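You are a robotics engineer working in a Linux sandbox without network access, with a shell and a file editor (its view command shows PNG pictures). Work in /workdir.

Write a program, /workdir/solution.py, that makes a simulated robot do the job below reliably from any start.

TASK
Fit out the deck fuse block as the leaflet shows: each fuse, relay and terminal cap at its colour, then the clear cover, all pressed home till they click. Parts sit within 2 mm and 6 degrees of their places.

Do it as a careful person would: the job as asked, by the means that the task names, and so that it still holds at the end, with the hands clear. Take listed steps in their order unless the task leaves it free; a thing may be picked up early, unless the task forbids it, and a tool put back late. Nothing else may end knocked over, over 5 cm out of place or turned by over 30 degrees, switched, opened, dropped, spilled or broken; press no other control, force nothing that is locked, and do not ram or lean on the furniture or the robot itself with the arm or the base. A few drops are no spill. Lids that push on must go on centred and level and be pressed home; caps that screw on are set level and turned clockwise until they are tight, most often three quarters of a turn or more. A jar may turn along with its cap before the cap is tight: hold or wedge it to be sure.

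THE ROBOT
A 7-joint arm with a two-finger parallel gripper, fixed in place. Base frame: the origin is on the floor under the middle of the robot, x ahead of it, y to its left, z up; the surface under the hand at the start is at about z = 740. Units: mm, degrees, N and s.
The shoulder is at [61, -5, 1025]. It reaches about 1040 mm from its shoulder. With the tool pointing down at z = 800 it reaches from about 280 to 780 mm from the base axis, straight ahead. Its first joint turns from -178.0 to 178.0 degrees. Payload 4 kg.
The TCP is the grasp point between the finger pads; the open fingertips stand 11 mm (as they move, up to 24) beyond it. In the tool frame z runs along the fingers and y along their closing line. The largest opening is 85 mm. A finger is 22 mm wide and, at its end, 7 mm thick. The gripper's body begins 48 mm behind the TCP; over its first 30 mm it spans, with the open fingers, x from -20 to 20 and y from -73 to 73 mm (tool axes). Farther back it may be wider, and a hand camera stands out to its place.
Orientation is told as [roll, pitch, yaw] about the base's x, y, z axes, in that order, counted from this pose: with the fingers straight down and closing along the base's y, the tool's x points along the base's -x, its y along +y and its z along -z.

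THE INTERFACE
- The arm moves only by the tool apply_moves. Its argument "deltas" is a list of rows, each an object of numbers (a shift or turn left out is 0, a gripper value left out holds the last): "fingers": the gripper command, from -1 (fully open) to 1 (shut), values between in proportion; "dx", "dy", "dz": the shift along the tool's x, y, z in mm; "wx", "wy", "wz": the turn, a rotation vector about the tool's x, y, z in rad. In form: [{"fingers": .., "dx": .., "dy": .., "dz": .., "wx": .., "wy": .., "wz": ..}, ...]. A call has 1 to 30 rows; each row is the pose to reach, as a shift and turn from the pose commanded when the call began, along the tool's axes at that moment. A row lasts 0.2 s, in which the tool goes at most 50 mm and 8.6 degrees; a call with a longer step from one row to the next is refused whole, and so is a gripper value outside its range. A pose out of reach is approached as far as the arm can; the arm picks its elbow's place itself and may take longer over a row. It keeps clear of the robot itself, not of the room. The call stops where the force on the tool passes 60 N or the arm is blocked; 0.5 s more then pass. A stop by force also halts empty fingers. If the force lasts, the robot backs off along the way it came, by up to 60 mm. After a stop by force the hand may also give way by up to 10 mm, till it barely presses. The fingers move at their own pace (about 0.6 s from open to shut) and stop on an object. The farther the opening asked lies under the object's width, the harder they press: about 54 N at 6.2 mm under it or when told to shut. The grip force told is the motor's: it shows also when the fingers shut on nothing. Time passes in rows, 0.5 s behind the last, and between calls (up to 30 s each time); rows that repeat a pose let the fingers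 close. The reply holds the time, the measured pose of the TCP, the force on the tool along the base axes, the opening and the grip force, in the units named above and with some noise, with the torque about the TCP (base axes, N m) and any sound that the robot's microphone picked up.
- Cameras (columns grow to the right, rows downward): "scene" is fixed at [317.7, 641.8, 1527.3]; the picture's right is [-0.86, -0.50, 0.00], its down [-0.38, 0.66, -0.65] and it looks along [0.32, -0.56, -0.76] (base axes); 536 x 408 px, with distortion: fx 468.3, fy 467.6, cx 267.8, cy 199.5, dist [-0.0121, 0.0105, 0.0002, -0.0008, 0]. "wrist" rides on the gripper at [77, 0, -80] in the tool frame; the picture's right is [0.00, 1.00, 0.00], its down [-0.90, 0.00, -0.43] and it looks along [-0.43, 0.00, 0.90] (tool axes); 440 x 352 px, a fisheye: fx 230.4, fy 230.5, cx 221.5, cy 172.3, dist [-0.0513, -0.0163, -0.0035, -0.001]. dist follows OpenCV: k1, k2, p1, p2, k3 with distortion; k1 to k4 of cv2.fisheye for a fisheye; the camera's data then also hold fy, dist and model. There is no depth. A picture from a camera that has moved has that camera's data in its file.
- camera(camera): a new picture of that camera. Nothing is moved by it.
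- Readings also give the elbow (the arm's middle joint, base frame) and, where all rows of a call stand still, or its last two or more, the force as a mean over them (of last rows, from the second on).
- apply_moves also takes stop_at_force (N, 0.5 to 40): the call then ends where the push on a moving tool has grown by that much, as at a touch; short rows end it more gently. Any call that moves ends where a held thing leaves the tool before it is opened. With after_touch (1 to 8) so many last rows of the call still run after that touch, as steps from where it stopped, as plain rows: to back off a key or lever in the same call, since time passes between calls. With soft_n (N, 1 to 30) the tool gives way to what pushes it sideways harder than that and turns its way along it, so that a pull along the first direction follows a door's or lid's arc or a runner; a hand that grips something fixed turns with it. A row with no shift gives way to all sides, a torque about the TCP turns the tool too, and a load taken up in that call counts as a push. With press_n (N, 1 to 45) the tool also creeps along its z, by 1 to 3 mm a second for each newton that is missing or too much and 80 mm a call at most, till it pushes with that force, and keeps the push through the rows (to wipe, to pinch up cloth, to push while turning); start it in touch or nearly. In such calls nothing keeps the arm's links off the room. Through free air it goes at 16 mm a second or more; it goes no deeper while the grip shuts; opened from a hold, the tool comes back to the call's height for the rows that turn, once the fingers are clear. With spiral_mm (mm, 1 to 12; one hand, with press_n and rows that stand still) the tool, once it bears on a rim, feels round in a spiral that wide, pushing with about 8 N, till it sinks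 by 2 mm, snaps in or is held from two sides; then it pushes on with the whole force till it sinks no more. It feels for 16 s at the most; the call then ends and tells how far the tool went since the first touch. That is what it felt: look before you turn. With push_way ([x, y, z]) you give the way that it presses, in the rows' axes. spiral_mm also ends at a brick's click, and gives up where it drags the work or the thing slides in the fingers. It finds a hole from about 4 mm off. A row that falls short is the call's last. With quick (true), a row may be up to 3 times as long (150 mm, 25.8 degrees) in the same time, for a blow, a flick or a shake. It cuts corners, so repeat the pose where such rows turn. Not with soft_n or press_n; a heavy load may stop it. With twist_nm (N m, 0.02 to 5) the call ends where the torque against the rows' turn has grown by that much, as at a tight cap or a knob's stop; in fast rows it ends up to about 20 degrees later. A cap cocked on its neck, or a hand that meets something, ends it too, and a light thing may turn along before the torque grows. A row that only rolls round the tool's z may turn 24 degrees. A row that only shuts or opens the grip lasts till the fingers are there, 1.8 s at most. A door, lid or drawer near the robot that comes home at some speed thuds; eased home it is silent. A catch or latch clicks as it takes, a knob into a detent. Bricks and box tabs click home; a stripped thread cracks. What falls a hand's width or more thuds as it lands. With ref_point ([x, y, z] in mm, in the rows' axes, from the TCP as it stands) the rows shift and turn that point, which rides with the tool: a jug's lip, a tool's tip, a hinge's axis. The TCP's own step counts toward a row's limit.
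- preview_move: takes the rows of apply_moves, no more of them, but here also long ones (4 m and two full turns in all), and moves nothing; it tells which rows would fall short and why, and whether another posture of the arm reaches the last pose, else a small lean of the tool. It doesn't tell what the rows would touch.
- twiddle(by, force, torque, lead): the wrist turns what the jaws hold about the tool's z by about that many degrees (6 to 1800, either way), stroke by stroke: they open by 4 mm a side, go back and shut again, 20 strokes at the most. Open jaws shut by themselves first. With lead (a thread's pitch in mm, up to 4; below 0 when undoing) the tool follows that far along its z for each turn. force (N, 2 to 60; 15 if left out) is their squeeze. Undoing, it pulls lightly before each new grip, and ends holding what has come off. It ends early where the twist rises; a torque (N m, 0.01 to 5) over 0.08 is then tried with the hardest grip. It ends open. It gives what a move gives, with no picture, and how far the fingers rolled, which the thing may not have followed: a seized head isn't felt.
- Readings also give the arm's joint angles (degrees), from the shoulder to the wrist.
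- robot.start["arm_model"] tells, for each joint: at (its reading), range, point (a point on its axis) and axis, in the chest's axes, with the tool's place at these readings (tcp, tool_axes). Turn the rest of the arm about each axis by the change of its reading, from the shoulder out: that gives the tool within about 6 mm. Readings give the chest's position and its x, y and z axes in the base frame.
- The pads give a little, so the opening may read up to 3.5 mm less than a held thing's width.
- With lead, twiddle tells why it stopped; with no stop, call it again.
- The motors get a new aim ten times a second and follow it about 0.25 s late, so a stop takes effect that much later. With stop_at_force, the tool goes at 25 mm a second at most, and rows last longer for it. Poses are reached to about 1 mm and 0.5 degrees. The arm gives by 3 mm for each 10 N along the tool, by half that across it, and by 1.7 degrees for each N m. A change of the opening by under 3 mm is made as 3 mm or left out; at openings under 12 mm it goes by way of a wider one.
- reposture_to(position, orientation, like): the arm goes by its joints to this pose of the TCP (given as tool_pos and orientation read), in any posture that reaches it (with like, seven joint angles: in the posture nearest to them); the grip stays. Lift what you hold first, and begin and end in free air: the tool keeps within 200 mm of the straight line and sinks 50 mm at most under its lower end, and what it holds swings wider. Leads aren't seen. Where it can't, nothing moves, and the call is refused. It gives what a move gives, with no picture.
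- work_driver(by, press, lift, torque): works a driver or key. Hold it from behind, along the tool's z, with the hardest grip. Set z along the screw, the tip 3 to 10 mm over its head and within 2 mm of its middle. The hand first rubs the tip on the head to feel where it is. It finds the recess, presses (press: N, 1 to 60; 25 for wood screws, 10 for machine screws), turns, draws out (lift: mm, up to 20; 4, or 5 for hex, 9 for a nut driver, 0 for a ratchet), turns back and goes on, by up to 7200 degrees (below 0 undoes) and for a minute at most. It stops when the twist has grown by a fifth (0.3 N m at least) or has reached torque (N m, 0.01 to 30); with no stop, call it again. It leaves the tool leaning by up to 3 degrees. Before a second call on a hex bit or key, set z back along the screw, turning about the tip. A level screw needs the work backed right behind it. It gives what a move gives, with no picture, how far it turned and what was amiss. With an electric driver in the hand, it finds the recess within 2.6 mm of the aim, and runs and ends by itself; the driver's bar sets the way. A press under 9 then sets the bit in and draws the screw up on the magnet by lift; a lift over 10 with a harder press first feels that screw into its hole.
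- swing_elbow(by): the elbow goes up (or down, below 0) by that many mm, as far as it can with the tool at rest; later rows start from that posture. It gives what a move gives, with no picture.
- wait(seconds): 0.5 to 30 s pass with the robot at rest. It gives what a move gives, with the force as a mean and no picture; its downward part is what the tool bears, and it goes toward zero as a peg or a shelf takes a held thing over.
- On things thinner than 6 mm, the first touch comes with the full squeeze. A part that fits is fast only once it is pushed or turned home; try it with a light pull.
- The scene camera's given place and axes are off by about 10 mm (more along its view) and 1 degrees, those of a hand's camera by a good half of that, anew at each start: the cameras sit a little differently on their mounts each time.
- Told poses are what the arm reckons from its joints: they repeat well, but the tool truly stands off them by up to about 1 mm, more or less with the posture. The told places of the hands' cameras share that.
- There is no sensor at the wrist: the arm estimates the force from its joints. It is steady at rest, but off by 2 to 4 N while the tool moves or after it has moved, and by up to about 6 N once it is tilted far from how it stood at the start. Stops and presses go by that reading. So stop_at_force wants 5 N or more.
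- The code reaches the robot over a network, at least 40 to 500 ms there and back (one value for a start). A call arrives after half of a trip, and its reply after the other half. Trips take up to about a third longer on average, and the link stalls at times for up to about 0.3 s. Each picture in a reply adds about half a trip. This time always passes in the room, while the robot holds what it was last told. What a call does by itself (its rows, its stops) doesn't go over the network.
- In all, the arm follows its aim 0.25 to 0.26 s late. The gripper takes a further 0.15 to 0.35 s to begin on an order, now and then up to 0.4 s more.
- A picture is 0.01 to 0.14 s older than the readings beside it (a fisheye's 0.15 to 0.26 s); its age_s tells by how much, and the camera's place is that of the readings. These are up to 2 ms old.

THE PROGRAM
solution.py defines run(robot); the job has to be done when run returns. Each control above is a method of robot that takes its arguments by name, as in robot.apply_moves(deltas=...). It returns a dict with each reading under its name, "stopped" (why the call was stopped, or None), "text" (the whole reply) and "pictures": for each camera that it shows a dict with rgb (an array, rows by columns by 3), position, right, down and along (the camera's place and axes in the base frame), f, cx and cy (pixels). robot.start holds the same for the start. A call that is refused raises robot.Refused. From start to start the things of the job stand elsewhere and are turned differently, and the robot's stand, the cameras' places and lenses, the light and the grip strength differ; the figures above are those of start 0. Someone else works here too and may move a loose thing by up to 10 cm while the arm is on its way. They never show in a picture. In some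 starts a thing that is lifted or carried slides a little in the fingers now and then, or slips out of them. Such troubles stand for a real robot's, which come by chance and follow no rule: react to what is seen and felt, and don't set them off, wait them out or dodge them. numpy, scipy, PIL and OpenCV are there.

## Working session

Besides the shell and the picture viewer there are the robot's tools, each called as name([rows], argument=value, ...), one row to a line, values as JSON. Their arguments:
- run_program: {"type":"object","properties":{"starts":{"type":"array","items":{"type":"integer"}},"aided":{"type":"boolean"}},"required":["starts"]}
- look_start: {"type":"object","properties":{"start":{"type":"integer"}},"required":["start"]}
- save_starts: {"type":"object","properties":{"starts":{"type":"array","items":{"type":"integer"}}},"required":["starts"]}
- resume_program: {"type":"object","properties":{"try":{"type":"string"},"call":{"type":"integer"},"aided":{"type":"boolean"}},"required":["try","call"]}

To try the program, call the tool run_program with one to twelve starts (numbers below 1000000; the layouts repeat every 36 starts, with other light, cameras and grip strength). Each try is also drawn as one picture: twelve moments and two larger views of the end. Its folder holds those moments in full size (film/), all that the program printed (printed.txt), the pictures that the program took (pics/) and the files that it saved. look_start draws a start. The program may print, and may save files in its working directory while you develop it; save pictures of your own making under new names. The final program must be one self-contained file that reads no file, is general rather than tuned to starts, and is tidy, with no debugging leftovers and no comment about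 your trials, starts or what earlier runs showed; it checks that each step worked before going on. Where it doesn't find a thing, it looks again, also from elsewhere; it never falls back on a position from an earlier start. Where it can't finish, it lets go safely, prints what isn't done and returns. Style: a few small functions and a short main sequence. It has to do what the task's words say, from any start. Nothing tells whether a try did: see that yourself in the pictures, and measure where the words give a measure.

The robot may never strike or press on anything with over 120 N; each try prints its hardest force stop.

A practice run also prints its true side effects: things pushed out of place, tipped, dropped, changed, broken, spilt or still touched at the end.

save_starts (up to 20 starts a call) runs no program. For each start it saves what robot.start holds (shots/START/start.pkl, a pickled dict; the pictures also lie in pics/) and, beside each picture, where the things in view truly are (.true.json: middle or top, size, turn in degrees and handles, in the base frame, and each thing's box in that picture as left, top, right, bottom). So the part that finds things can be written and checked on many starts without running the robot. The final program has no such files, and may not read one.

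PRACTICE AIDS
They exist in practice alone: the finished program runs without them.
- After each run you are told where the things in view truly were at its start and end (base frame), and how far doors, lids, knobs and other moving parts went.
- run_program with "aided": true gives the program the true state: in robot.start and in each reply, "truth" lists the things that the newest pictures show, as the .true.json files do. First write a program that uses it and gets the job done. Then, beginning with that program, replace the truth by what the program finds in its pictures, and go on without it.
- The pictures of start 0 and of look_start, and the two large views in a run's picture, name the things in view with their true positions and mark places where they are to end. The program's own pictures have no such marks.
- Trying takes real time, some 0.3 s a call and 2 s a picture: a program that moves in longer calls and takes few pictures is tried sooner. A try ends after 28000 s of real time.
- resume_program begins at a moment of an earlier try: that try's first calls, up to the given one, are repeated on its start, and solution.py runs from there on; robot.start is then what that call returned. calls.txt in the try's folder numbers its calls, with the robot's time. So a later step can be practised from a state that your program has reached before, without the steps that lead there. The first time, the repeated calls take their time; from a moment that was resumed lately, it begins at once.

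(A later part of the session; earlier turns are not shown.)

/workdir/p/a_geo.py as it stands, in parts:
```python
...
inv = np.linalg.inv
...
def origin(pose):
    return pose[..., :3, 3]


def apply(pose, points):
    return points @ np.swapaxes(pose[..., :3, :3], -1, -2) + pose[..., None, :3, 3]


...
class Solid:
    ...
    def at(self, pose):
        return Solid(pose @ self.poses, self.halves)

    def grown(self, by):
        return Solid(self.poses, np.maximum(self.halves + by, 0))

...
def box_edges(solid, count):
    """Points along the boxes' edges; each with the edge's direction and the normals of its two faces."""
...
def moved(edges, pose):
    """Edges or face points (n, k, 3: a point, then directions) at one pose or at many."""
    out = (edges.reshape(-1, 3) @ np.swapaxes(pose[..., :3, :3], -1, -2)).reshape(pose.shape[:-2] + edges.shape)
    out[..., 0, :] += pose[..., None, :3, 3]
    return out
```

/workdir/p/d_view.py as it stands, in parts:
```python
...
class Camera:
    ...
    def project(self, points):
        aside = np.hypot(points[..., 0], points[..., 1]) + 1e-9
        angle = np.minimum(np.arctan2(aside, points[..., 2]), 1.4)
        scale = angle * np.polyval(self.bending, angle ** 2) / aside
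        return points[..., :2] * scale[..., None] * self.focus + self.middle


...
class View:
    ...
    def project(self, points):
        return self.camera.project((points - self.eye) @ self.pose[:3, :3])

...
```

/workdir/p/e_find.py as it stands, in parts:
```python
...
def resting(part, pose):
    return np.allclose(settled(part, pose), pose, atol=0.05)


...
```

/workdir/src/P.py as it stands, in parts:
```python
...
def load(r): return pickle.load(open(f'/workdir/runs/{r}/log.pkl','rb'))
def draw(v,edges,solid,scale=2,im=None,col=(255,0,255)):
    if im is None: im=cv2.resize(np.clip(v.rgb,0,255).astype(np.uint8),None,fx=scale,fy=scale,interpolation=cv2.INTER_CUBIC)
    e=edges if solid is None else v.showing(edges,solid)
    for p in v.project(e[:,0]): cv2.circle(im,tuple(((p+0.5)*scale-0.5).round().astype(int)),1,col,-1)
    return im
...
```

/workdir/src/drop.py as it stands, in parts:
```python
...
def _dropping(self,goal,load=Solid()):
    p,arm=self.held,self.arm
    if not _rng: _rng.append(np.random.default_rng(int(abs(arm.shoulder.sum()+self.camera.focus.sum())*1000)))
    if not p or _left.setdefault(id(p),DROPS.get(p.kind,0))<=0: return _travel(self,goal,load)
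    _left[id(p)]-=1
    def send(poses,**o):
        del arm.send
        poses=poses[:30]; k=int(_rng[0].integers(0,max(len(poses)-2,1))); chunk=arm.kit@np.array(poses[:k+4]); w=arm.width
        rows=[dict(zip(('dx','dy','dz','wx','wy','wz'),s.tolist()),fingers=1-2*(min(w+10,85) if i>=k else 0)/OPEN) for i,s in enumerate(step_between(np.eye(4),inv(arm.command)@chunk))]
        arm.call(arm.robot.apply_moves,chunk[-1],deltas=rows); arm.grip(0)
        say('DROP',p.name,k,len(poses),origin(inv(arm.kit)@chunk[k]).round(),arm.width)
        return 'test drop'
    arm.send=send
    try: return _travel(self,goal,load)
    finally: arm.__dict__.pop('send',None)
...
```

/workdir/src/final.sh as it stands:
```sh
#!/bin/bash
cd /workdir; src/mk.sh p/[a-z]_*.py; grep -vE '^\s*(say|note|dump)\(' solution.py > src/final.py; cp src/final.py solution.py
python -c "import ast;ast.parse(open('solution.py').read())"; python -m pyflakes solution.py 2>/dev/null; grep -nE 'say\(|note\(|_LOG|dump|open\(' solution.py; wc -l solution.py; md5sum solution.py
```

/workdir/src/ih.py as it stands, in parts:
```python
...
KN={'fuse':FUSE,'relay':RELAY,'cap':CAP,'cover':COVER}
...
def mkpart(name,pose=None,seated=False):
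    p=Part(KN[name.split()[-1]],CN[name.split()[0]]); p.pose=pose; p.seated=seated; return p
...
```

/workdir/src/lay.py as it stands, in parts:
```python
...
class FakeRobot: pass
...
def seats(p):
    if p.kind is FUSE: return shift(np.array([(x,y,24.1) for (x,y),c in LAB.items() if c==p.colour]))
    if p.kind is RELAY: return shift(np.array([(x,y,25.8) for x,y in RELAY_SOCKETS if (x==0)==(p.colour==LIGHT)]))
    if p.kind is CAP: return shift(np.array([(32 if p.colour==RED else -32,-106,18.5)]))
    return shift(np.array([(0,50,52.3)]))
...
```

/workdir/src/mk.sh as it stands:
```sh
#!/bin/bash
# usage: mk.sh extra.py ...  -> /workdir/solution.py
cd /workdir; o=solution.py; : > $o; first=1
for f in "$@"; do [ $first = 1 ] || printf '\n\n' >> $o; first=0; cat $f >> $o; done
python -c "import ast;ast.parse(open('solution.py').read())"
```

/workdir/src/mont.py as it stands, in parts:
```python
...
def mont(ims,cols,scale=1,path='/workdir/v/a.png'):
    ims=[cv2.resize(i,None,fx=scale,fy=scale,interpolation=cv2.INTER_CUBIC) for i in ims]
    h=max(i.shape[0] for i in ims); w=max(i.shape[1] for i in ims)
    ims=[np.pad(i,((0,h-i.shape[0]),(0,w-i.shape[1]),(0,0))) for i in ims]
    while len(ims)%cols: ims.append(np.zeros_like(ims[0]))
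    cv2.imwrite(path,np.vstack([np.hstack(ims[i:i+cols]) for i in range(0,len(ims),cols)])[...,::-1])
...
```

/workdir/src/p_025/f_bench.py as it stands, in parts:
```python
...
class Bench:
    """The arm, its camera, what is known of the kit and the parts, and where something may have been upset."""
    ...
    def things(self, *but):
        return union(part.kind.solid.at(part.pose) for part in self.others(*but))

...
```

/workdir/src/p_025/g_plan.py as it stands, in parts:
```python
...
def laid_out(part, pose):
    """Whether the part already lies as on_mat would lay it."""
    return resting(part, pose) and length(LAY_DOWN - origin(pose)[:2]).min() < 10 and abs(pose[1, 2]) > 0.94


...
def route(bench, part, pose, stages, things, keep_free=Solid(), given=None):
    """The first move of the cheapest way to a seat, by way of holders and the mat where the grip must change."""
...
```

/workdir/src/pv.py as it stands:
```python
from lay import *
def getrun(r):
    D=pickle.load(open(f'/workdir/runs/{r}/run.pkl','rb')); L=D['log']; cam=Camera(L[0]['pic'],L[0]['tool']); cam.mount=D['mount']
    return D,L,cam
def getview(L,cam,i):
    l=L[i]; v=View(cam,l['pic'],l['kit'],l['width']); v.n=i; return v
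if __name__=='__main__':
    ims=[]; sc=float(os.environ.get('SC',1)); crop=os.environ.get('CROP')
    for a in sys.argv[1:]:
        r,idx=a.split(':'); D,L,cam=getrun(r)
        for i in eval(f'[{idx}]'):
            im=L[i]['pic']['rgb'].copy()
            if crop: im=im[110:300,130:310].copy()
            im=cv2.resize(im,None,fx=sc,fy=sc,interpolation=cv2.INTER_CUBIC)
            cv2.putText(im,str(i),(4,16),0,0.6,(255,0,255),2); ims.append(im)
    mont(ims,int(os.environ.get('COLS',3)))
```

run_program(starts=[95,101,105,106,144,164], aided=true)

```text
start 95: the program ran to its end; ended at 3846 s after 1798 calls; force stops 0; side effects: none; picture: runs/028_start95/film.png
truly, at the start (base frame, mm): blue maxi fuse middle [606.0, 100.0, 753.0], turned 96.0 degrees; blue maxi fuse middle [690.0, 155.0, 762.0], turned 90.0 degrees; yellow maxi fuse middle [622.0, 305.0, 753.0], turned 9.0 degrees; yellow maxi fuse middle [687.0, 350.0, 753.0], turned 30.0 degrees; orange maxi fuse middle [610.0, 208.0, 767.0], turned -90.0 degrees; orange maxi fuse middle [680.0, 208.0, 767.0], turned -90.0 degrees; green maxi fuse middle [646.0, 275.0, 753.0], turned -73.0 degrees; green maxi fuse middle [718.0, 277.0, 753.0], turned 63.0 degrees; red maxi fuse middle [610.0, 172.0, 767.0], turned -90.0 degrees; red maxi fuse middle [680.0, 174.0, 768.0], turned -90.0 degrees; black plug-in relay middle [809.0, 338.0, 763.0], turned -14.0 degrees; grey plug-in relay middle [808.0, 197.0, 763.0], turned 44.0 degrees; black plug-in relay middle [770.0, 141.0, 769.0], turned -90.0 degrees; red terminal cap middle [604.0, -214.0, 761.0], turned 3.0 degrees; black terminal cap middle [658.0, -325.0, 761.0], turned -112.0 degrees; clear fuse cover middle [777.0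, -315.0, 780.0], turned -156.0 degrees
truly, at the end (base frame, mm): blue maxi fuse middle [751.0, 45.0, 791.0], turned -90.0 degrees; blue maxi fuse middle [699.0, -30.0, 791.0], turned -90.0 degrees; yellow maxi fuse middle [699.0, -5.0, 791.0], turned 90.0 degrees; yellow maxi fuse middle [751.0, 20.0, 791.0], turned -90.0 degrees; orange maxi fuse middle [699.0, -55.0, 791.0], turned 90.0 degrees; orange maxi fuse middle [751.0, -5.0, 791.0], turned -90.0 degrees; green maxi fuse middle [699.0, 45.0, 791.0], turned -90.0 degrees; green maxi fuse middle [751.0, -30.0, 791.0], turned 90.0 degrees; red maxi fuse middle [699.0, 20.0, 791.0], turned -90.0 degrees; red maxi fuse middle [751.0, -55.0, 791.0], turned 90.0 degrees; black plug-in relay middle [679.0, -110.0, 794.0], turned -90.0 degrees; grey plug-in relay middle [725.0, -110.0, 794.0], turned -90.0 degrees; black plug-in relay middle [771.0, -110.0, 794.0], turned -90.0 degrees; red terminal cap middle [604.0, -214.0, 761.0], turned 3.0 degrees; black terminal cap middle [741.0, -140.0, 784.0], turned 48.0 degrees; clear fuse cover middle [777.0, -315.0, 780.0], turned -156.0 degrees
Stopped: the black cap can't be seated. Not seated: black cap, red cap, clear cover

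start 101: the program ran to its end; ended at 1799 s after 768 calls; force stops 0; side effects: none; picture: runs/028_start101/film.png
truly, at the start (base frame, mm): blue maxi fuse middle [560.0, -64.0, 767.0], turned -90.0 degrees; blue maxi fuse middle [596.0, -66.0, 757.0], turned -1.0 degrees; yellow maxi fuse middle [576.0, 130.0, 753.0], turned -178.0 degrees; yellow maxi fuse middle [624.0, 148.0, 753.0], turned 63.0 degrees; orange maxi fuse middle [560.0, 8.0, 767.0], turned -90.0 degrees; orange maxi fuse middle [630.0, 8.0, 767.0], turned -90.0 degrees; green maxi fuse middle [537.0, 142.0, 753.0], turned 1.0 degrees; green maxi fuse middle [655.0, 102.0, 753.0], turned -128.0 degrees; red maxi fuse middle [560.0, -28.0, 767.0], turned -90.0 degrees; red maxi fuse middle [630.0, -28.0, 767.0], turned -90.0 degrees; black plug-in relay middle [753.0, 105.0, 763.0], turned -51.0 degrees; grey plug-in relay middle [759.0, -4.0, 763.0], turned 51.0 degrees; black plug-in relay middle [758.0, -53.0, 763.0], turned -1.0 degrees; red terminal cap middle [554.0, -424.0, 761.0], turned 123.0 degrees; black terminal cap middle [531.0, -526.0, 761.0], turned -140.0 degrees; clear fuse cover middle [697.0, -529.0, 780.0], turned 18.0 degrees
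truly, at the end (base frame, mm): blue maxi fuse middle [649.0, -230.0, 791.0], turned -90.0 degrees; blue maxi fuse middle [701.0, -155.0, 791.0], turned -90.0 degrees; yellow maxi fuse middle [701.0, -180.0, 791.0], turned -90.0 degrees; yellow maxi fuse middle [649.0, -205.0, 791.0], turned 90.0 degrees; orange maxi fuse middle [649.0, -255.0, 791.0], turned -90.0 degrees; orange maxi fuse middle [701.0, -205.0, 791.0], turned -90.0 degrees; green maxi fuse middle [649.0, -155.0, 791.0], turned -90.0 degrees; green maxi fuse middle [701.0, -230.0, 791.0], turned -90.0 degrees; red maxi fuse middle [649.0, -180.0, 791.0], turned -90.0 degrees; red maxi fuse middle [701.0, -255.0, 791.0], turned -90.0 degrees; black plug-in relay middle [530.0, -221.0, 763.0], turned 0.0 degrees; grey plug-in relay middle [675.0, -310.0, 794.0], turned 90.0 degrees; black plug-in relay middle [531.0, -149.0, 763.0], turned 180.0 degrees; red terminal cap middle [554.0, -424.0, 761.0], turned 123.0 degrees; black terminal cap middle [531.0, -526.0, 761.0], turned -140.0 degrees; clear fuse cover middle [697.0, -529.0, 780.0], turned 19.0 degrees
Stopped: the black relay can't be seated. Not seated: black relay, black relay, black cap, red cap, clear cover

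start 105: the program ran to its end; ended at 1341 s after 653 calls; force stops 0; side effects: none; picture: runs/028_start105/film.png
truly, at the start (base frame, mm): blue maxi fuse middle [476.0, -25.0, 753.0], turned 75.0 degrees; blue maxi fuse middle [580.0, -14.0, 767.0], turned -90.0 degrees; yellow maxi fuse middle [474.0, 208.0, 753.0], turned 82.0 degrees; yellow maxi fuse middle [620.0, 145.0, 753.0], turned 20.0 degrees; orange maxi fuse middle [510.0, 58.0, 767.0], turned -90.0 degrees; orange maxi fuse middle [547.0, 108.0, 753.0], turned -83.0 degrees; green maxi fuse middle [472.0, 100.0, 753.0], turned -47.0 degrees; green maxi fuse middle [558.0, 162.0, 753.0], turned 1.0 degrees; red maxi fuse middle [523.0, 2.0, 761.0], turned 90.0 degrees; red maxi fuse middle [580.0, 22.0, 767.0], turned -90.0 degrees; black plug-in relay middle [684.0, 173.0, 763.0], turned -69.0 degrees; grey plug-in relay middle [710.0, 59.0, 763.0], turned 106.0 degrees; black plug-in relay middle [670.0, -9.0, 769.0], turned -90.0 degrees; red terminal cap middle [523.0, -384.0, 761.0], turned 156.0 degrees; black terminal cap middle [490.0, -453.0, 761.0], turned 71.0 degrees; clear fuse cover middle [685.0, -455.0, 780.0], turned -105.0 degrees
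truly, at the end (base frame, mm): blue maxi fuse middle [599.0, -180.0, 791.0], turned -90.0 degrees; blue maxi fuse middle [651.0, -105.0, 791.0], turned -90.0 degrees; yellow maxi fuse middle [651.0, -130.0, 791.0], turned -90.0 degrees; yellow maxi fuse middle [599.0, -155.0, 791.0], turned 90.0 degrees; orange maxi fuse middle [599.0, -205.0, 791.0], turned 90.0 degrees; orange maxi fuse middle [651.0, -155.0, 791.0], turned 90.0 degrees; green maxi fuse middle [651.0, -180.0, 791.0], turned -90.0 degrees; green maxi fuse middle [599.0, -105.0, 791.0], turned -90.0 degrees; red maxi fuse middle [599.0, -130.0, 792.0], turned 90.0 degrees; red maxi fuse middle [651.0, -205.0, 791.0], turned -90.0 degrees; black plug-in relay middle [684.0, 173.0, 763.0], turned -72.0 degrees; grey plug-in relay middle [480.0, -159.0, 763.0], turned 180.0 degrees; black plug-in relay middle [670.0, -9.0, 769.0], turned -90.0 degrees; red terminal cap middle [523.0, -384.0, 761.0], turned 156.0 degrees; black terminal cap middle [490.0, -453.0, 761.0], turned 71.0 degrees; clear fuse cover middle [685.0, -455.0, 780.0], turned -105.0 degrees
Stopped: the grey relay can't be seated. Not seated: grey relay, black relay, black relay, black cap, red cap, clear cover

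start 106: the program ran to its end; ended at 3708 s after 1848 calls; force stops 0; side effects: none; picture: runs/028_start106/film.png
truly, at the start (base frame, mm): blue maxi fuse middle [510.0, 86.0, 767.0], turned -90.0 degrees; blue maxi fuse middle [580.0, 86.0, 767.0], turned -90.0 degrees; yellow maxi fuse middle [487.0, 253.0, 753.0], turned 29.0 degrees; yellow maxi fuse middle [605.0, 306.0, 753.0], turned 107.0 degrees; orange maxi fuse middle [545.0, 204.0, 759.0], turned -15.0 degrees; orange maxi fuse middle [580.0, 160.0, 768.0], turned -90.0 degrees; green maxi fuse middle [473.0, 199.0, 753.0], turned -1.0 degrees; green maxi fuse middle [580.0, 261.0, 753.0], turned 107.0 degrees; red maxi fuse middle [475.0, 113.0, 753.0], turned -72.0 degrees; red maxi fuse middle [604.0, 138.0, 762.0], turned 74.0 degrees; black plug-in relay middle [667.0, 264.0, 763.0], turned 98.0 degrees; grey plug-in relay middle [670.0, 153.0, 769.0], turned -90.0 degrees; black plug-in relay middle [741.0, 76.0, 763.0], turned -65.0 degrees; red terminal cap middle [545.0, -303.0, 761.0], turned 29.0 degrees; black terminal cap middle [555.0, -388.0, 761.0], turned 144.0 degrees; clear fuse cover middle [635.0, -365.0, 780.0], turned -90.0 degrees
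truly, at the end (base frame, mm): blue maxi fuse middle [651.0, -5.0, 791.0], turned -90.0 degrees; blue maxi fuse middle [599.0, -80.0, 791.0], turned -90.0 degrees; yellow maxi fuse middle [651.0, -30.0, 791.0], turned -90.0 degrees; yellow maxi fuse middle [600.0, -55.0, 791.0], turned 90.0 degrees; orange maxi fuse middle [651.0, -55.0, 791.0], turned -90.0 degrees; orange maxi fuse middle [599.0, -105.0, 791.0], turned 90.0 degrees; green maxi fuse middle [599.0, -5.0, 791.0], turned -90.0 degrees; green maxi fuse middle [652.0, -80.0, 791.0], turned 90.0 degrees; red maxi fuse middle [599.0, -30.0, 791.0], turned -90.0 degrees; red maxi fuse middle [651.0, -105.0, 791.0], turned 90.0 degrees; black plug-in relay middle [579.0, -160.0, 794.0], turned -90.0 degrees; grey plug-in relay middle [625.0, -160.0, 794.0], turned -90.0 degrees; black plug-in relay middle [672.0, -160.0, 794.0], turned -90.0 degrees; red terminal cap middle [480.0, -66.0, 761.0], turned 109.0 degrees; black terminal cap middle [594.0, -211.0, 792.0], turned 0.0 degrees; clear fuse cover middle [635.0, -365.0, 780.0], turned -90.0 degrees
Stopped: the red cap can't be seated. Not seated: red cap, clear cover

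start 144: the program did not end by itself; ended at 1818 s after 1011 calls; force stops 0; side effects: none; picture: runs/028_start144/film.png
truly, at the start (base frame, mm): blue maxi fuse middle [580.0, 243.0, 767.0], turned -117.0 degrees; blue maxi fuse middle [630.0, 236.0, 767.0], turned -90.0 degrees; yellow maxi fuse middle [594.0, 382.0, 753.0], turned 76.0 degrees; yellow maxi fuse middle [630.0, 380.0, 767.0], turned -90.0 degrees; orange maxi fuse middle [518.0, 339.0, 753.0], turned 3.0 degrees; orange maxi fuse middle [630.0, 308.0, 767.0], turned -90.0 degrees; green maxi fuse middle [595.0, 442.0, 753.0], turned -95.0 degrees; green maxi fuse middle [630.0, 344.0, 767.0], turned -90.0 degrees; red maxi fuse middle [560.0, 272.0, 767.0], turned -90.0 degrees; red maxi fuse middle [630.0, 272.0, 767.0], turned -90.0 degrees; black plug-in relay middle [722.0, 401.0, 763.0], turned -125.0 degrees; grey plug-in relay middle [720.0, 303.0, 769.0], turned -90.0 degrees; black plug-in relay middle [782.0, 246.0, 763.0], turned 44.0 degrees; red terminal cap middle [528.0, -67.0, 761.0], turned 151.0 degrees; black terminal cap middle [529.0, -211.0, 761.0], turned 31.0 degrees; clear fuse cover middle [715.0, -232.0, 780.0], turned 96.0 degrees
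truly, at the end (base frame, mm): blue maxi fuse middle [649.0, 70.0, 791.0], turned -90.0 degrees; blue maxi fuse middle [701.0, 145.0, 791.0], turned -90.0 degrees; yellow maxi fuse middle [701.0, 120.0, 791.0], turned 90.0 degrees; yellow maxi fuse middle [649.0, 95.0, 791.0], turned -90.0 degrees; orange maxi fuse middle [701.0, 95.0, 791.0], turned 90.0 degrees; orange maxi fuse middle [649.0, 45.0, 791.0], turned -90.0 degrees; green maxi fuse middle [701.0, 70.0, 791.0], turned -90.0 degrees; green maxi fuse middle [649.0, 145.0, 791.0], turned -90.0 degrees; red maxi fuse middle [649.0, 120.0, 791.0], turned -90.0 degrees; red maxi fuse middle [701.0, 45.0, 791.0], turned 90.0 degrees; black plug-in relay middle [629.0, -10.0, 794.0], turned 90.0 degrees; grey plug-in relay middle [675.0, -10.0, 794.0], turned -90.0 degrees; black plug-in relay middle [721.0, -10.0, 794.0], turned -90.0 degrees; red terminal cap middle [528.0, -67.0, 761.0], turned 151.0 degrees; black terminal cap middle [643.0, -61.0, 793.0], turned -87.0 degrees; clear fuse cover middle [715.0, -232.0, 780.0], turned 96.0 degrees

start 164: the program ran to its end; ended at 1919 s after 967 calls; force stops 0; side effects: none; picture: runs/028_start164/film.png
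truly, at the start (base frame, mm): blue maxi fuse middle [476.0, -79.0, 753.0], turned -18.0 degrees; blue maxi fuse middle [580.0, -64.0, 767.0], turned -90.0 degrees; yellow maxi fuse middle [510.0, 80.0, 767.0], turned -90.0 degrees; yellow maxi fuse middle [601.0, 148.0, 753.0], turned -2.0 degrees; orange maxi fuse middle [510.0, 8.0, 767.0], turned -90.0 degrees; orange maxi fuse middle [567.0, 24.0, 761.0], turned -90.0 degrees; green maxi fuse middle [510.0, 44.0, 767.0], turned -90.0 degrees; green maxi fuse middle [544.0, 120.0, 753.0], turned 35.0 degrees; red maxi fuse middle [510.0, -28.0, 767.0], turned -90.0 degrees; red maxi fuse middle [546.0, -50.0, 760.0], turned 125.0 degrees; black plug-in relay middle [632.0, 63.0, 763.0], turned -39.0 degrees; grey plug-in relay middle [670.0, 3.0, 769.0], turned -90.0 degrees; black plug-in relay middle [670.0, -59.0, 769.0], turned -90.0 degrees; red terminal cap middle [497.0, -423.0, 761.0], turned -119.0 degrees; black terminal cap middle [479.0, -510.0, 761.0], turned 25.0 degrees; clear fuse cover middle [628.0, -550.0, 780.0], turned -98.0 degrees
truly, at the end (base frame, mm): blue maxi fuse middle [651.0, -155.0, 791.0], turned -90.0 degrees; blue maxi fuse middle [599.0, -230.0, 792.0], turned -90.0 degrees; yellow maxi fuse middle [599.0, -205.0, 791.0], turned -90.0 degrees; yellow maxi fuse middle [651.0, -180.0, 791.0], turned -90.0 degrees; orange maxi fuse middle [599.0, -255.0, 791.0], turned 90.0 degrees; orange maxi fuse middle [651.0, -205.0, 791.0], turned 90.0 degrees; green maxi fuse middle [599.0, -155.0, 791.0], turned -90.0 degrees; green maxi fuse middle [651.0, -230.0, 791.0], turned -90.0 degrees; red maxi fuse middle [651.0, -255.0, 791.0], turned 90.0 degrees; red maxi fuse middle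 [599.0, -180.0, 791.0], turned 90.0 degrees; black plug-in relay middle [671.0, -310.0, 794.0], turned 90.0 degrees; grey plug-in relay middle [625.0, -310.0, 793.0], turned 90.0 degrees; black plug-in relay middle [579.0, -310.0, 794.0], turned 90.0 degrees; red terminal cap middle [657.0, -361.0, 792.0], turned 58.0 degrees; black terminal cap middle [593.0, -361.0, 792.0], turned -179.0 degrees; clear fuse cover middle [625.0, -205.0, 804.0], turned -90.0 degrees
All parts have clicked home.
```

```bash
cd /workdir; for s in 101 105; do echo "#### $s"; awk '/relay/{f=1} f' runs/028_start$s/dev.txt | grep "^==\|TROUBLE\|^DROP\|^missing \['\|^way\|^rough" | cut -c1-120 | uniq -c | head -48; done; echo '### 144'; cat runs/028_start144/printed.txt | tail; tail -5 runs/028_start144/calls.txt;  tail -12 runs/028_start144/dev.txt | cut -c1-150
```

```text
#### 101
      1 == grey relay [ 84. 245. -10.] st 2 cost 26 w 28 4.5 sl 0 0 [-145.  110.  -10.] t 858 pic 77
      1 DROP grey relay 5 9 [-106.  118.   71.] 0.0
      1 TROUBLE test drop
      1 == grey relay [-122.   91.  -12.] st 2 cost 25 w 28 4.5 sl 37 53 [-145.  110.  -10.] t 901 pic 82
      1 == grey relay [-145.  110.  -10.] st 1 cost 11 w 28 4.5 sl 45 45 [ 45. 320.   2.] t 930 pic 85
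      1 == grey relay [ 45. 320.   2.] st 0 cost 1 w 28 4.5 sl 8 8 [  0. -55.  26.] t 964 pic 87
      1 == black relay [ 78. 202. -10.] st 2 cost 21 w 28 4.5 sl 7 8 [-145.  110.  -10.] t 1004 pic 89
      1 DROP black relay 0 13 [ 60. 192.  53.] 0.0
      1 TROUBLE test drop
      1 == black relay [ 78. 365. -10.] st 2 cost 22 w 28 4.5 sl 15 15 [-145.  110.  -10.] t 1044 pic 94
      1 DROP black relay 15 26 [-58. 169.  53.] 0.0
      1 TROUBLE test drop
      1 == black relay [-86. 153.  -8.] st 2 cost 24 w 28 4.5 sl 25 45 [-145.   40.  -10.] t 1089 pic 99
      1 == black relay [ 69. 157. -10.] st 3 cost 25 w 36 4.5 sl 10 10 [-145.  -30.  -10.] t 1121 pic 102
     16 TROUBLE there is no room to take the black relay
      1 == black relay [-145.  -31.  -10.] st 1 cost 10 w 28 4.5 sl 45 45 [ 45. 320.   2.] t 1598 pic 172
      1 TROUBLE the black relay doesn't go in
      1 way out 1 55.0
      1 way out 2 24.11
      3 TROUBLE there is no room to take the black relay
#### 105
      1 == grey relay [ 91. 262. -10.] st 2 cost 21 w 28 4.5 sl 7 8 [-145.  110.  -10.] t 812 pic 80
      1 DROP grey relay 6 16 [-27. 165.  79.] 0.0
      1 TROUBLE test drop
      1 == grey relay [-31. 165.  -9.] st 2 cost 26 w 28 4.5 sl 5 0 [-145.   40.  -10.] t 850 pic 85
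      4 TROUBLE there is no room to take the grey relay
      1 == grey relay [-146.   38.  -10.] st 2 cost 21 w 28 4.5 sl 0 0 [-145.   40.  -10.] t 962 pic 104
      3 TROUBLE there is no room to take the grey relay
      1 == grey relay [-145.   40.  -10.] st 2 cost 21 w 28 4.5 sl 1 0 [-145.   40.  -10.] t 1050 pic 119
      2 TROUBLE there is no room to take the grey relay
      1 == grey relay [-146.   39.  -10.] st 2 cost 21 w 28 4.5 sl 1 0 [-145.   40.  -10.] t 1118 pic 130
      1 TROUBLE there is no room to take the grey relay
      1 == grey relay [-145.   40.  -10.] st 2 cost 21 w 28 4.5 sl 1 0 [-145.   40.  -10.] t 1161 pic 137
      1 TROUBLE there is no room to take the grey relay
      1 == grey relay [-144.   40.  -10.] st 2 cost 21 w 28 4.5 sl 2 0 [-145.   40.  -10.] t 1206 pic 144
      1 TROUBLE there is no room to take the grey relay
      1 == grey relay [-145.   40.  -10.] st 2 cost 21 w 28 4.5 sl 1 0 [-145.   40.  -10.] t 1248 pic 151
      4 TROUBLE there is no room to take the grey relay
### 144
1007 1806.7 s camera
1008 1808.9 s apply_moves
1009 1809.0 s camera
1010 1813.3 s apply_moves
1011 1817.7 s camera
missing ['black cap'] 1540
TROUBLE the black cap isn't in sight
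missing ['black cap'] 1558
missing ['black cap'] 1616
TROUBLE the black cap isn't in sight
missing ['black cap'] 1636
missing ['black cap'] 1692
TROUBLE the black cap isn't in sight
missing ['black cap'] 1712
missing ['black cap'] 1768
TROUBLE the black cap isn't in sight
missing ['black cap'] 1790
```

```bash
cd /workdir; for s in 95 106 144 164; do echo "#### $s"; awk '/relay/{f=1} f' runs/028_start$s/dev.txt | grep "^==\|TROUBLE\|^DROP\|^way\|^rough" | cut -c1-110 | sed 's/ cost / c/; s/ 4.5 sl//' | uniq -c | sed 's/^ *//' | head -52; done; cat src/t24.py | head -40
```

```text
#### 95
1 == grey relay [ 82. 247. -10.] st 3 c26 w 36 20 20 [-145.   40.  -10.] t 904 pic 83
1 TROUBLE stopped in row 7: the held thing left the tool; the commanded pose is now the measured one
1 == grey relay [ 87. 245. -10.] st 1 c21 w 28 45 45 [ 45. 320.   2.] t 938 pic 88
1 DROP grey relay 14 24 [ 58. 275.  67.] 0.0
1 TROUBLE test drop
1 == grey relay [ 68. 294.   1.] st 0 c3 w 28 25 22 [  0. -55.  26.] t 988 pic 93
1 TROUBLE the grey relay doesn't go in
1 way out 0 2.57
1 == black relay [ 45. 196.   1.] st 0 c2 w 28 8 8 [-46. -55.  26.] t 1140 pic 100
1 DROP black relay 1 9 [ 24. 125.  94.] 0.0
1 TROUBLE test drop
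1 == black relay [ 23. 154.  -9.] st 2 c22 w 28 1 8 [-145.  110.  -10.] t 1184 pic 105
1 == black relay [-145.  110.  -10.] st 1 c12 w 28 45 45 [ 45. 320.   2.] t 1218 pic 108
1 == black relay [ 45. 320.   2.] st 0 c2 w 28 15 15 [ 46. -55.  26.] t 1252 pic 110
1 == black relay [ 79. 396. -10.] st 3 c30 w 43 20 20 [-145.  110.  -10.] t 1291 pic 112
1 DROP black relay 1 12 [ 66. 327.  56.] 0.0
1 TROUBLE test drop
1 == black relay [ 82. 324. -10.] st 3 c28 w 36 20 20 [-145.   40.  -10.] t 1330 pic 117
1 TROUBLE the fingers met something at the black relay
1 == black relay [ 83. 325. -10.] st 3 c27 w 37 20 20 [-145.   40.   -9.] t 1366 pic 122
1 == black relay [-146.   40.  -10.] st 1 c12 w 28 45 45 [ 45. 320.   2.] t 1419 pic 128
1 == black relay [ 45. 320.   2.] st 0 c2 w 28 15 15 [-46. -55.  26.] t 1451 pic 130
1 == black cap [ -67. -270.  -11.] st 0 c2 w 22 0 0 [ -32. -106.   18.] t 1498 pic 132
1 DROP black cap 4 17 [ -50. -216.   59.] 0.0
1 TROUBLE test drop
1 == black cap [ -50. -208.  -12.] st 0 c2 w 22 0 0 [ -32. -106.   18.] t 1538 pic 137
1 DROP black cap 2 5 [ -32. -106.   88.] 0.0
1 TROUBLE test drop
22 TROUBLE the black cap isn't in sight
#### 106
1 == grey relay [ 45. 258.   2.] st 0 c1 w 28 1 0 [  0. -55.  26.] t 831 pic 82
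1 DROP grey relay 1 10 [ 42. 182.  90.] 0.0
1 TROUBLE test drop
1 == grey relay [ 66. 158. -10.] st 3 c25 w 36 0 0 [-145.   40.  -10.] t 866 pic 87
1 == grey relay [-146.   39.  -10.] st 1 c16 w 28 52 38 [ 45. 320.   2.] t 907 pic 93
1 == grey relay [ 45. 320.   2.] st 0 c1 w 28 0 0 [  0. -55.  26.] t 939 pic 95
1 == black relay [122. 183. -10.] st 2 c22 w 28 15 15 [-145.  110.  -10.] t 978 pic 97
1 DROP black relay 9 12 [-145.  106.   58.] 0.0
1 TROUBLE test drop
1 == black relay [-155.  118.  -10.] st 1 c10 w 28 45 45 [ 45. 258.   2.] t 1016 pic 102
1 == black relay [ 45. 258.   2.] st 0 c1 w 28 0 0 [ 46. -55.  26.] t 1049 pic 104
1 == black relay [ 47. 367. -10.] st 2 c22 w 28 0 0 [-145.   40.  -10.] t 1093 pic 106
1 DROP black relay 2 17 [ 29. 289.  64.] 0.0
1 TROUBLE test drop
1 == black relay [ 31. 291.  -4.] st 3 c25 w 37 10 10 [-145.  110.   -5.] t 1128 pic 111
1 == black relay [-136.  109.  -10.] st 1 c10 w 28 45 45 [ 45. 320.   2.] t 1169 pic 117
1 == black relay [ 45. 320.   2.] st 0 c1 w 28 0 0 [-46. -55.  26.] t 1203 pic 119
1 == black cap [ -70. -283.  -12.] st 0 c2 w 22 0 0 [ -32. -106.   18.] t 1241 pic 121
1 DROP black cap 0 14 [ -68. -267.   55.] 0.0
1 TROUBLE test drop
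1 == black cap [ -67. -265.  -12.] st 0 c2 w 22 0 0 [ -32. -106.   18.] t 1279 pic 126
1 DROP black cap 4 15 [ -57. -200.   90.] 0.0
1 TROUBLE test drop
1 == black cap [ -57. -201.  -12.] st 0 c3 w 22 0 0 [ -32. -106.   18.] t 1319 pic 131
1 == red cap [ -80. -198.  -12.] st 0 c2 w 22 0 0 [  32. -106.   18.] t 1355 pic 133
1 DROP red cap 9 19 [ -21. -146.   99.] 0.0
1 TROUBLE test drop
1 == red cap [   1. -176.   -7.] st 0 c3 w 22 25 0 [  32. -106.   18.] t 1390 pic 138
1 DROP red cap 19 24 [  29. -115.   87.] 0.0
1 TROUBLE test drop
1 == red cap [   3. -179.   -9.] st 0 c3 w 22 0 0 [  32. -106.   18.] t 1434 pic 143
1 TROUBLE the red cap doesn't go in
1 way out 2 8.73
1 == red cap [-145.  110.  -10.] st 0 c2 w 22 1 0 [  32. -106.   18.] t 1525 pic 151
1 TROUBLE the red cap doesn't go in
1 way out 2 8.76
1 == red cap [-146.   39.   -9.] st 0 c2 w 22 1 0 [  32. -106.   18.] t 1628 pic 159
1 TROUBLE the red cap doesn't go in
1 way out 2 8.77
1 == red cap [-145.   40.  -10.] st 0 c2 w 22 1 0 [  32. -106.   18.] t 1723 pic 167
1 TROUBLE the red cap doesn't go in
1 way out 2 8.75
1 == red cap [-145.   40.   -9.] st 0 c2 w 22 1 0 [  32. -106.   18.] t 1827 pic 175
1 TROUBLE the red cap doesn't go in
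1 way out 2 8.75
1 == red cap [-145.   39.  -10.] st 0 c2 w 22 1 0 [  32. -106.   18.] t 1935 pic 183
1 TROUBLE the red cap doesn't go in
1 way out 2 8.76
1 == red cap [-144.   40.   -9.] st 0 c2 w 22 1 0 [  32. -106.   18.] t 2040 pic 191
1 TROUBLE the red cap doesn't go in
1 way out 2 8.75
1 == red cap [-144.   40.   -9.] st 0 c2 w 22 0 0 [  32. -106.   18.] t 2138 pic 199
#### 144
1 == grey relay [ 45. 258.   2.] st 0 c2 w 28 7 8 [  0. -55.  26.] t 611 pic 62
1 DROP grey relay 2 10 [ 41. 142. 104.] 0.0
1 TROUBLE test drop
1 == grey relay [ 63. 162.  -2.] st 3 c40 w 46 10 10 [-145.   40.   -4.] t 649 pic 67
1 == grey relay [-154.   36.  -10.] st 2 c21 w 28 0 0 [-145.  110.  -10.] t 688 pic 73
1 == grey relay [-145.  111.  -10.] st 1 c11 w 28 45 45 [ 45. 258.   2.] t 716 pic 76
1 == grey relay [ 45. 258.   2.] st 0 c2 w 28 8 8 [  0. -55.  26.] t 750 pic 78
1 == black relay [106. 196. -10.] st 1 c13 w 28 38 52 [ 45. 258.   2.] t 789 pic 80
1 DROP black relay 3 26 [ 92. 189.  51.] 0.0
1 TROUBLE test drop
1 == black relay [ 95. 211. -10.] st 3 c26 w 36 10 10 [-145.  110.  -10.] t 827 pic 85
1 == black relay [-145.  110.  -10.] st 1 c11 w 28 45 45 [ 45. 258.   2.] t 870 pic 91
1 == black relay [ 45. 258.   2.] st 0 c2 w 28 8 8 [ 46. -55.  26.] t 902 pic 93
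1 == black relay [ 53. 357. -10.] st 3 c28 w 28 15 15 [-145.   40.  -10.] t 936 pic 95
1 DROP black relay 1 16 [ 34. 310.  57.] 0.0
1 TROUBLE test drop
1 == black relay [ 35. 364. -10.] st 2 c25 w 28 15 15 [-145.   40.  -10.] t 971 pic 100
1 TROUBLE stopped in row 4: the held thing left the tool; the commanded pose is now the measured one
1 == black relay [ 15. 324.  -3.] st 2 c22 w 28 19 15 [-145.   40.  -10.] t 1008 pic 105
1 == black relay [-145.   39.  -10.] st 1 c12 w 28 38 52 [ 45. 320.   2.] t 1038 pic 108
1 TROUBLE stopped in row 10: the held thing left the tool; the commanded pose is now the measured one
1 == black relay [-141.   39.  -10.] st 1 c13 w 28 45 45 [ 45. 258.   2.] t 1070 pic 113
1 == black relay [ 45. 258.   2.] st 0 c2 w 28 8 8 [-46. -55.  26.] t 1104 pic 115
1 == black cap [-146. -256.  -11.] st 0 c2 w 22 0 0 [ -32. -106.   18.] t 1136 pic 117
1 DROP black cap 10 13 [ -32. -106.   89.] 0.0
1 TROUBLE test drop
8 TROUBLE the black cap isn't in sight
#### 164
1 == grey relay [ 45. 258.   2.] st 0 c1 w 28 1 0 [  0. -55.  26.] t 921 pic 90
1 DROP grey relay 4 10 [ 28.  64. 113.] 0.0
1 TROUBLE test drop
1 == grey relay [25. 50. 48.] st 2 c25 w 28 44 45 [-145.  110.  -10.] t 958 pic 95
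1 == grey relay [-145.  110.  -10.] st 1 c10 w 28 45 45 [ 45. 258.   2.] t 988 pic 98
1 == grey relay [ 45. 258.   2.] st 0 c1 w 28 0 0 [  0. -55.  26.] t 1020 pic 100
1 == black relay [ 45. 196.   2.] st 0 c1 w 28 0 0 [-46. -55.  26.] t 1065 pic 102
1 DROP black relay 1 9 [ 24. 127.  96.] 0.0
1 TROUBLE test drop
1 == black relay [ 28. 155.  -9.] st 1 c11 w 28 43 52 [ 45. 258.   2.] t 1104 pic 107
1 == black relay [ 45. 258.   2.] st 0 c1 w 28 0 0 [-46. -55.  26.] t 1138 pic 109
1 == black relay [  5. 323. -10.] st 1 c15 w 28 38 52 [ 45. 320.   2.] t 1180 pic 111
1 DROP black relay 4 16 [-65. 301.  59.] 0.0
1 TROUBLE test drop
1 == black relay [-82. 326.  -6.] st 2 c24 w 28 30 30 [-145.   40.  -10.] t 1221 pic 116
1 == black relay [-144.   42.  -10.] st 1 c10 w 28 45 45 [ 45. 320.   2.] t 1248 pic 119
1 == black relay [ 45. 320.   2.] st 0 c1 w 28 8 8 [ 46. -55.  26.] t 1279 pic 121
1 == black cap [-146. -254.  -12.] st 0 c2 w 22 0 0 [ -32. -106.   18.] t 1321 pic 123
1 DROP black cap 3 10 [ -83. -184.   66.] 0.0
1 TROUBLE test drop
1 == black cap [ -81. -181.  -12.] st 0 c2 w 22 0 0 [ -32. -106.   18.] t 1360 pic 128
1 DROP black cap 16 21 [ -37. -114.   84.] 0.0
1 TROUBLE test drop
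1 == black cap [ -49. -176.  -13.] st 2 c22 w 22 0 0 [-145.   40.  -13.] t 1397 pic 133
1 TROUBLE there is no room to take the black cap
1 == black cap [-145.   40.  -13.] st 2 c17 w 22 45 45 [-145.   40.  -12.] t 1445 pic 140
1 == black cap [-145.   41.  -12.] st 0 c2 w 22 0 0 [ -32. -106.   18.] t 1471 pic 143
1 == red cap [-128. -168.  -12.] st 0 c2 w 22 15 15 [  32. -106.   18.] t 1510 pic 145
1 DROP red cap 2 30 [-117. -164.   47.] 0.0
1 TROUBLE test drop
1 == red cap [-115. -163.  -12.] st 0 c2 w 22 15 15 [  32. -106.   18.] t 1551 pic 150
1 DROP red cap 25 30 [ -14. -114.   99.] 0.0
1 TROUBLE test drop
1 == red cap [  22. -210.  -13.] st 2 c25 w 22 15 15 [-145.  110.  -13.] t 1595 pic 155
3 TROUBLE there is no room to take the red cap
1 == red cap [-144.  107.  -13.] st 2 c14 w 22 45 45 [-145.   40.  -12.] t 1686 pic 170
1 == red cap [-145.   40.  -12.] st 0 c2 w 22 15 15 [  32. -106.   18.] t 1720 pic 173
1 == clear cover [   3. -295.   28.] st 0 c4 w 48 23 23 [ 0. 50. 52.] t 1774 pic 178
1 DROP clear cover 2 11 [  23. -185.  128.] 0.0
1 TROUBLE test drop
1 == clear cover [  31. -197.   40.] st 0 c4 w 48 24 23 [ 0. 50. 52.] t 1822 pic 183
1 DROP clear cover 1 8 [  32. -121.  133.] 0.0
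1 TROUBLE test drop
1 == clear cover [  30. -136.   54.] st 0 c5 w 12 3 30 [ 0. 50. 52.] t 1867 pic 188
from lay import *
for k in map(int,sys.argv[1:]):
    b=layout(k)
    if b is None: continue
    out=[]; t=time.time()
    for n in range(60):
        if all(p.seated for p in b.parts): break
        first=[p for p in b.parts if not p.seated][0]; C=[p for p in b.parts if not p.seated and p.name==first.name]
        try: p,m=plan(b,C)
        except Trouble:
            p=C[0]; out.append(f'!!{p.name}@{origin(p.pose).round()}'); p.pose=places(b,p,p.pose,0,Solid())[0][0]; p.seated=True; continue
        if m.stage>1 or m.cost>6+12*m.stage or p not in C: out.append(('*' if p not in C else '')+f'{p.name[:3]}{p.kind.name[0]}{m.stage}:{m.cost:.0f}(w{m.width:.0f},{lean(-(p.pose@m.hold)[:3,2]):.0f})')
        p.pose=m.target; p.seated=m.stage==0
    print(k,n,round(time.time()-t),' '.join(out),flush=True)
```

```bash
cd /workdir/src; export OMP_NUM_THREADS=1; cat > rb.py <<'EOF'
from pv import *
from ih import mkpart,mid,KN
def bench_at(r,i,D=None):
    D=D or getrun(r)[0]; L=D['log']
    rb=FakeRobot(); rb.start=pickle.load(open(f'/workdir/shots/{int(r.split("start")[1])%36}/start.pkl','rb')); b=Bench(rb)
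    b.arm.shoulder=D['shoulder']; b.arm.kit=b.kit=L[i]['kit']
    b.parts=[mkpart(*q) for q in L[i]['parts']]
    for p in b.parts: p.seats=seats(p)
    return b
def truth_of(L,i,name):
    out=[]
    for t in L[i]['truth'] or []:
        w=t['name'].split()
        if (w[0],w[-1])==tuple(name.split()): out.append((apply(inv(L[i]['kit']),np.array([t['centre']]))[0].round(1),t.get('tilt'),t.get('turn',t.get('yaw'))))
    return out
def crops(L,cam,idx,c,things=(),R=35,S=4):
    ims=[]
    for i in idx:
        v=getview(L,cam,i); x,y=(v.project(np.array([c]))[0]).astype(int)
        im=cv2.resize(L[i]['pic']['rgb'],None,fx=S,fy=S,interpolation=cv2.INTER_CUBIC)
        for k,pose in things: im=draw(v,moved(np.vstack([k.edges]+([box_edges(k.pins,3)] if len(k.pins.poses) else [])),pose),k.body.grown(-.5).at(pose),scale=S,im=im)
        im=np.pad(im,((R*S,R*S),(R*S,R*S),(0,0)))[y*S:(y+2*R)*S,x*S:(x+2*R)*S].copy()
        if im.shape[:2]==(2*R*S,2*R*S): cv2.putText(im,str(i),(4,16),0,0.6,(255,0,255),2); ims.append(im)
    return ims
EOF
cat > t53.py <<'EOF'
from rb import *
ims=[]
for r,name,idx in (('028_start105','grey relay',[87,88,104,106,107,119,121,122]),('028_start101','black relay',[104,108,172,175]),('028_start164','black cap',[135,136,140]),('028_start164','red cap',[157,158,170])):
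    D,L,cam=getrun(r)
    for i in idx:
        b=bench_at(r,i,D)
        for p in b.parts:
            if p.name==name and p.pose is not None:
                print(r[-3:],i,origin(p.pose).round(),'z',p.pose[:3,2],'x',p.pose[:3,0],'resting',resting(p,p.pose),laid_out(p,p.pose),[round(route(b,p,p.pose,[s],b.things(p)).cost) for s in range(4)])
        print('     truth',truth_of(L,i,name))
EOF
python t53.py; python - <<'EOF'
from rb import *
D,L,cam=getrun('028_start105'); print(L[104]['truth'][:2])
EOF
```

```text
105 87 [-145.   40.  -10.] z [-0. -1.  0.] x [0. 0. 1.] resting True True [55, 55, 55, 55]
     truth [(array([-145.2,   42.7,   -9.1]), 90, -180.0)]
     truth [(array([-145.2,   42.7,   -9.5]), 90, -180.0)]
105 104 [-146.   38.  -10.] z [ 0.01 -1.   -0.  ] x [-0.01  0.   -1.  ] resting False False [55, 55, 21, 21]
     truth [(array([-145.5,   42.7,   -9.1]), 90, -180.0)]
105 106 [-145.   40.  -10.] z [-0. -1.  0.] x [-0. -0. -1.] resting True True [55, 55, 55, 55]
     truth [(array([-144.3,   45.7,   -9.1]), 90, 180.0)]
     truth [(array([-144.6,   45.7,   -9.4]), 90, 180.0)]
105 119 [-145.   40.  -10.] z [ 0.01 -1.   -0.01] x [-0.02  0.01 -1.  ] resting False False [55, 55, 21, 21]
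     truth [(array([-144.3,   45.5,   -9.4]), 90, 180.0)]
105 121 [-145.   40.  -10.] z [-0. -1.  0.] x [-0. -0. -1.] resting True True [55, 55, 55, 55]
     truth [(array([-145.4,   44.4,   -9.2]), 90, -180.0)]
     truth [(array([-145.3,   44.5,   -9.6]), 90, -180.0)]
101 104 [-144.   40.  -10.] z [ 0.01  1.   -0.  ] x [-0. -0. -1.] resting True True [55, 55, 55, 55]
     truth [(array([-145. ,   33.5,  -10.3]), 90, 0.0), (array([-145.1,  -36.5,  -10.3]), 90, -180.0)]
     truth [(array([-145.5,   33.7,  -10.3]), 90, 0.0), (array([-145.6,  -36.3,  -10.3]), 90, -180.0)]
101 172 [-144.   40.  -10.] z [ 0.  1. -0.] x [ 0. -0. -1.] resting True True [55, 55, 55, 55]
101 172 [-145.  -31.  -10.] z [-0.  1. -0.] x [ 1.  0. -0.] resting True True [55, 10, 55, 55]
     truth [(array([-145.6,   33.5,  -10.2]), 90, 0.0), (array([-145.6,  -36.5,  -10.2]), 90, -180.0)]
101 175 [-144.   40.  -10.] z [ 0.  1. -0.] x [ 0. -0. -1.] resting True True [55, 55, 55, 55]
101 175 [-145.  110.  -10.] z [0. 1. 0.] x [1. 0. 0.] resting True True [55, 10, 55, 55]
     truth [(array([-145. ,   33. ,  -10.3]), 90, 0.0), (array([-144.1,  105. ,  -10.3]), 90, 180.0)]
164 135 [-145.   40.  -13.] z [-0. -1.  0.] x [ 1. -0.  0.] resting True True [55, 55, 55, 55]
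     truth [(array([-145.8,   40.2,  -12.6]), 90, 0.0)]
     truth [(array([-144.9,   40.7,  -13.1]), 90, 0.0)]
164 140 [-145.   40.  -13.] z [ 0.01 -1.    0.04] x [-0.97  0.    0.23] resting False False [55, 55, 17, 22]
     truth [(array([-145.7,   40. ,  -13.1]), 90, 0.0)]
164 157 [-145.  110.  -13.] z [0. 1. 0.] x [-1.  0.  0.] resting True True [55, 55, 55, 55]
     truth [(array([-144.9,  106.5,  -12.5]), 90, -180.0)]
     truth [(array([-144.1,  106.4,  -13. ]), 90, -180.0)]
164 170 [-144.  107.  -13.] z [ 0.02 -1.    0.01] x [ 0.79  0.01 -0.61] resting False False [55, 55, 14, 22]
     truth [(array([-144.1,  107. ,  -13.8]), 90, -180.0)]
[{'name': 'blue maxi fuse', 'centre': [599.0, -180.0, 791.0], 'size': [9.0, 29.0, 34.0], 'yaw': -90.0, 'tilt': 0, 'foot_top_z': [774.0, 808.0]}, {'name': 'blue maxi fuse', 'centre': [651.0, -105.0, 791.0], 'size': [9.0, 29.0, 34.0], 'yaw': -90.0, 'tilt': 1, 'foot_top_z': [774.0, 809.0]}]
```

```bash
cd /workdir/src; export OMP_NUM_THREADS=1; cat > t54.py <<'EOF'
from rb import *
ims=[]
for r,name,idx in (('028_start95','black cap',[139,140,141,142]),('028_start106','red cap',[139,140,141,142]),('028_start106','red cap',[147,148,149,150]),('028_start164','black cap',[129,130,131,132]),('028_start164','red cap',[151,152,153,154]),('028_start164','red cap',[146,147,148,149])):
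    D,L,cam=getrun(r); T=[t for i in idx for t in truth_of(L,i,name)]; print(r,T[-1])
    ims+=crops(L,cam,idx,T[-1][0],R=30,S=4)
mont(ims,4)
EOF
python t54.py
```

```text
028_start95 (array([ 15.9, -85. ,  11.2]), 90, 48.0)
028_start106 (array([   3.1, -178.6,  -11.7]), 180, 150.0)
028_start106 (array([-144.9,  110.2,  -11.8]), 180, 6.0)
028_start164 (array([ -50.4, -177. ,  -13.1]), 90, 159.0)
028_start164 (array([  21.6, -213.2,  -12.8]), 90, -151.0)
028_start164 (array([-116.3, -164.9,  -11.5]), 0, -98.0)
```

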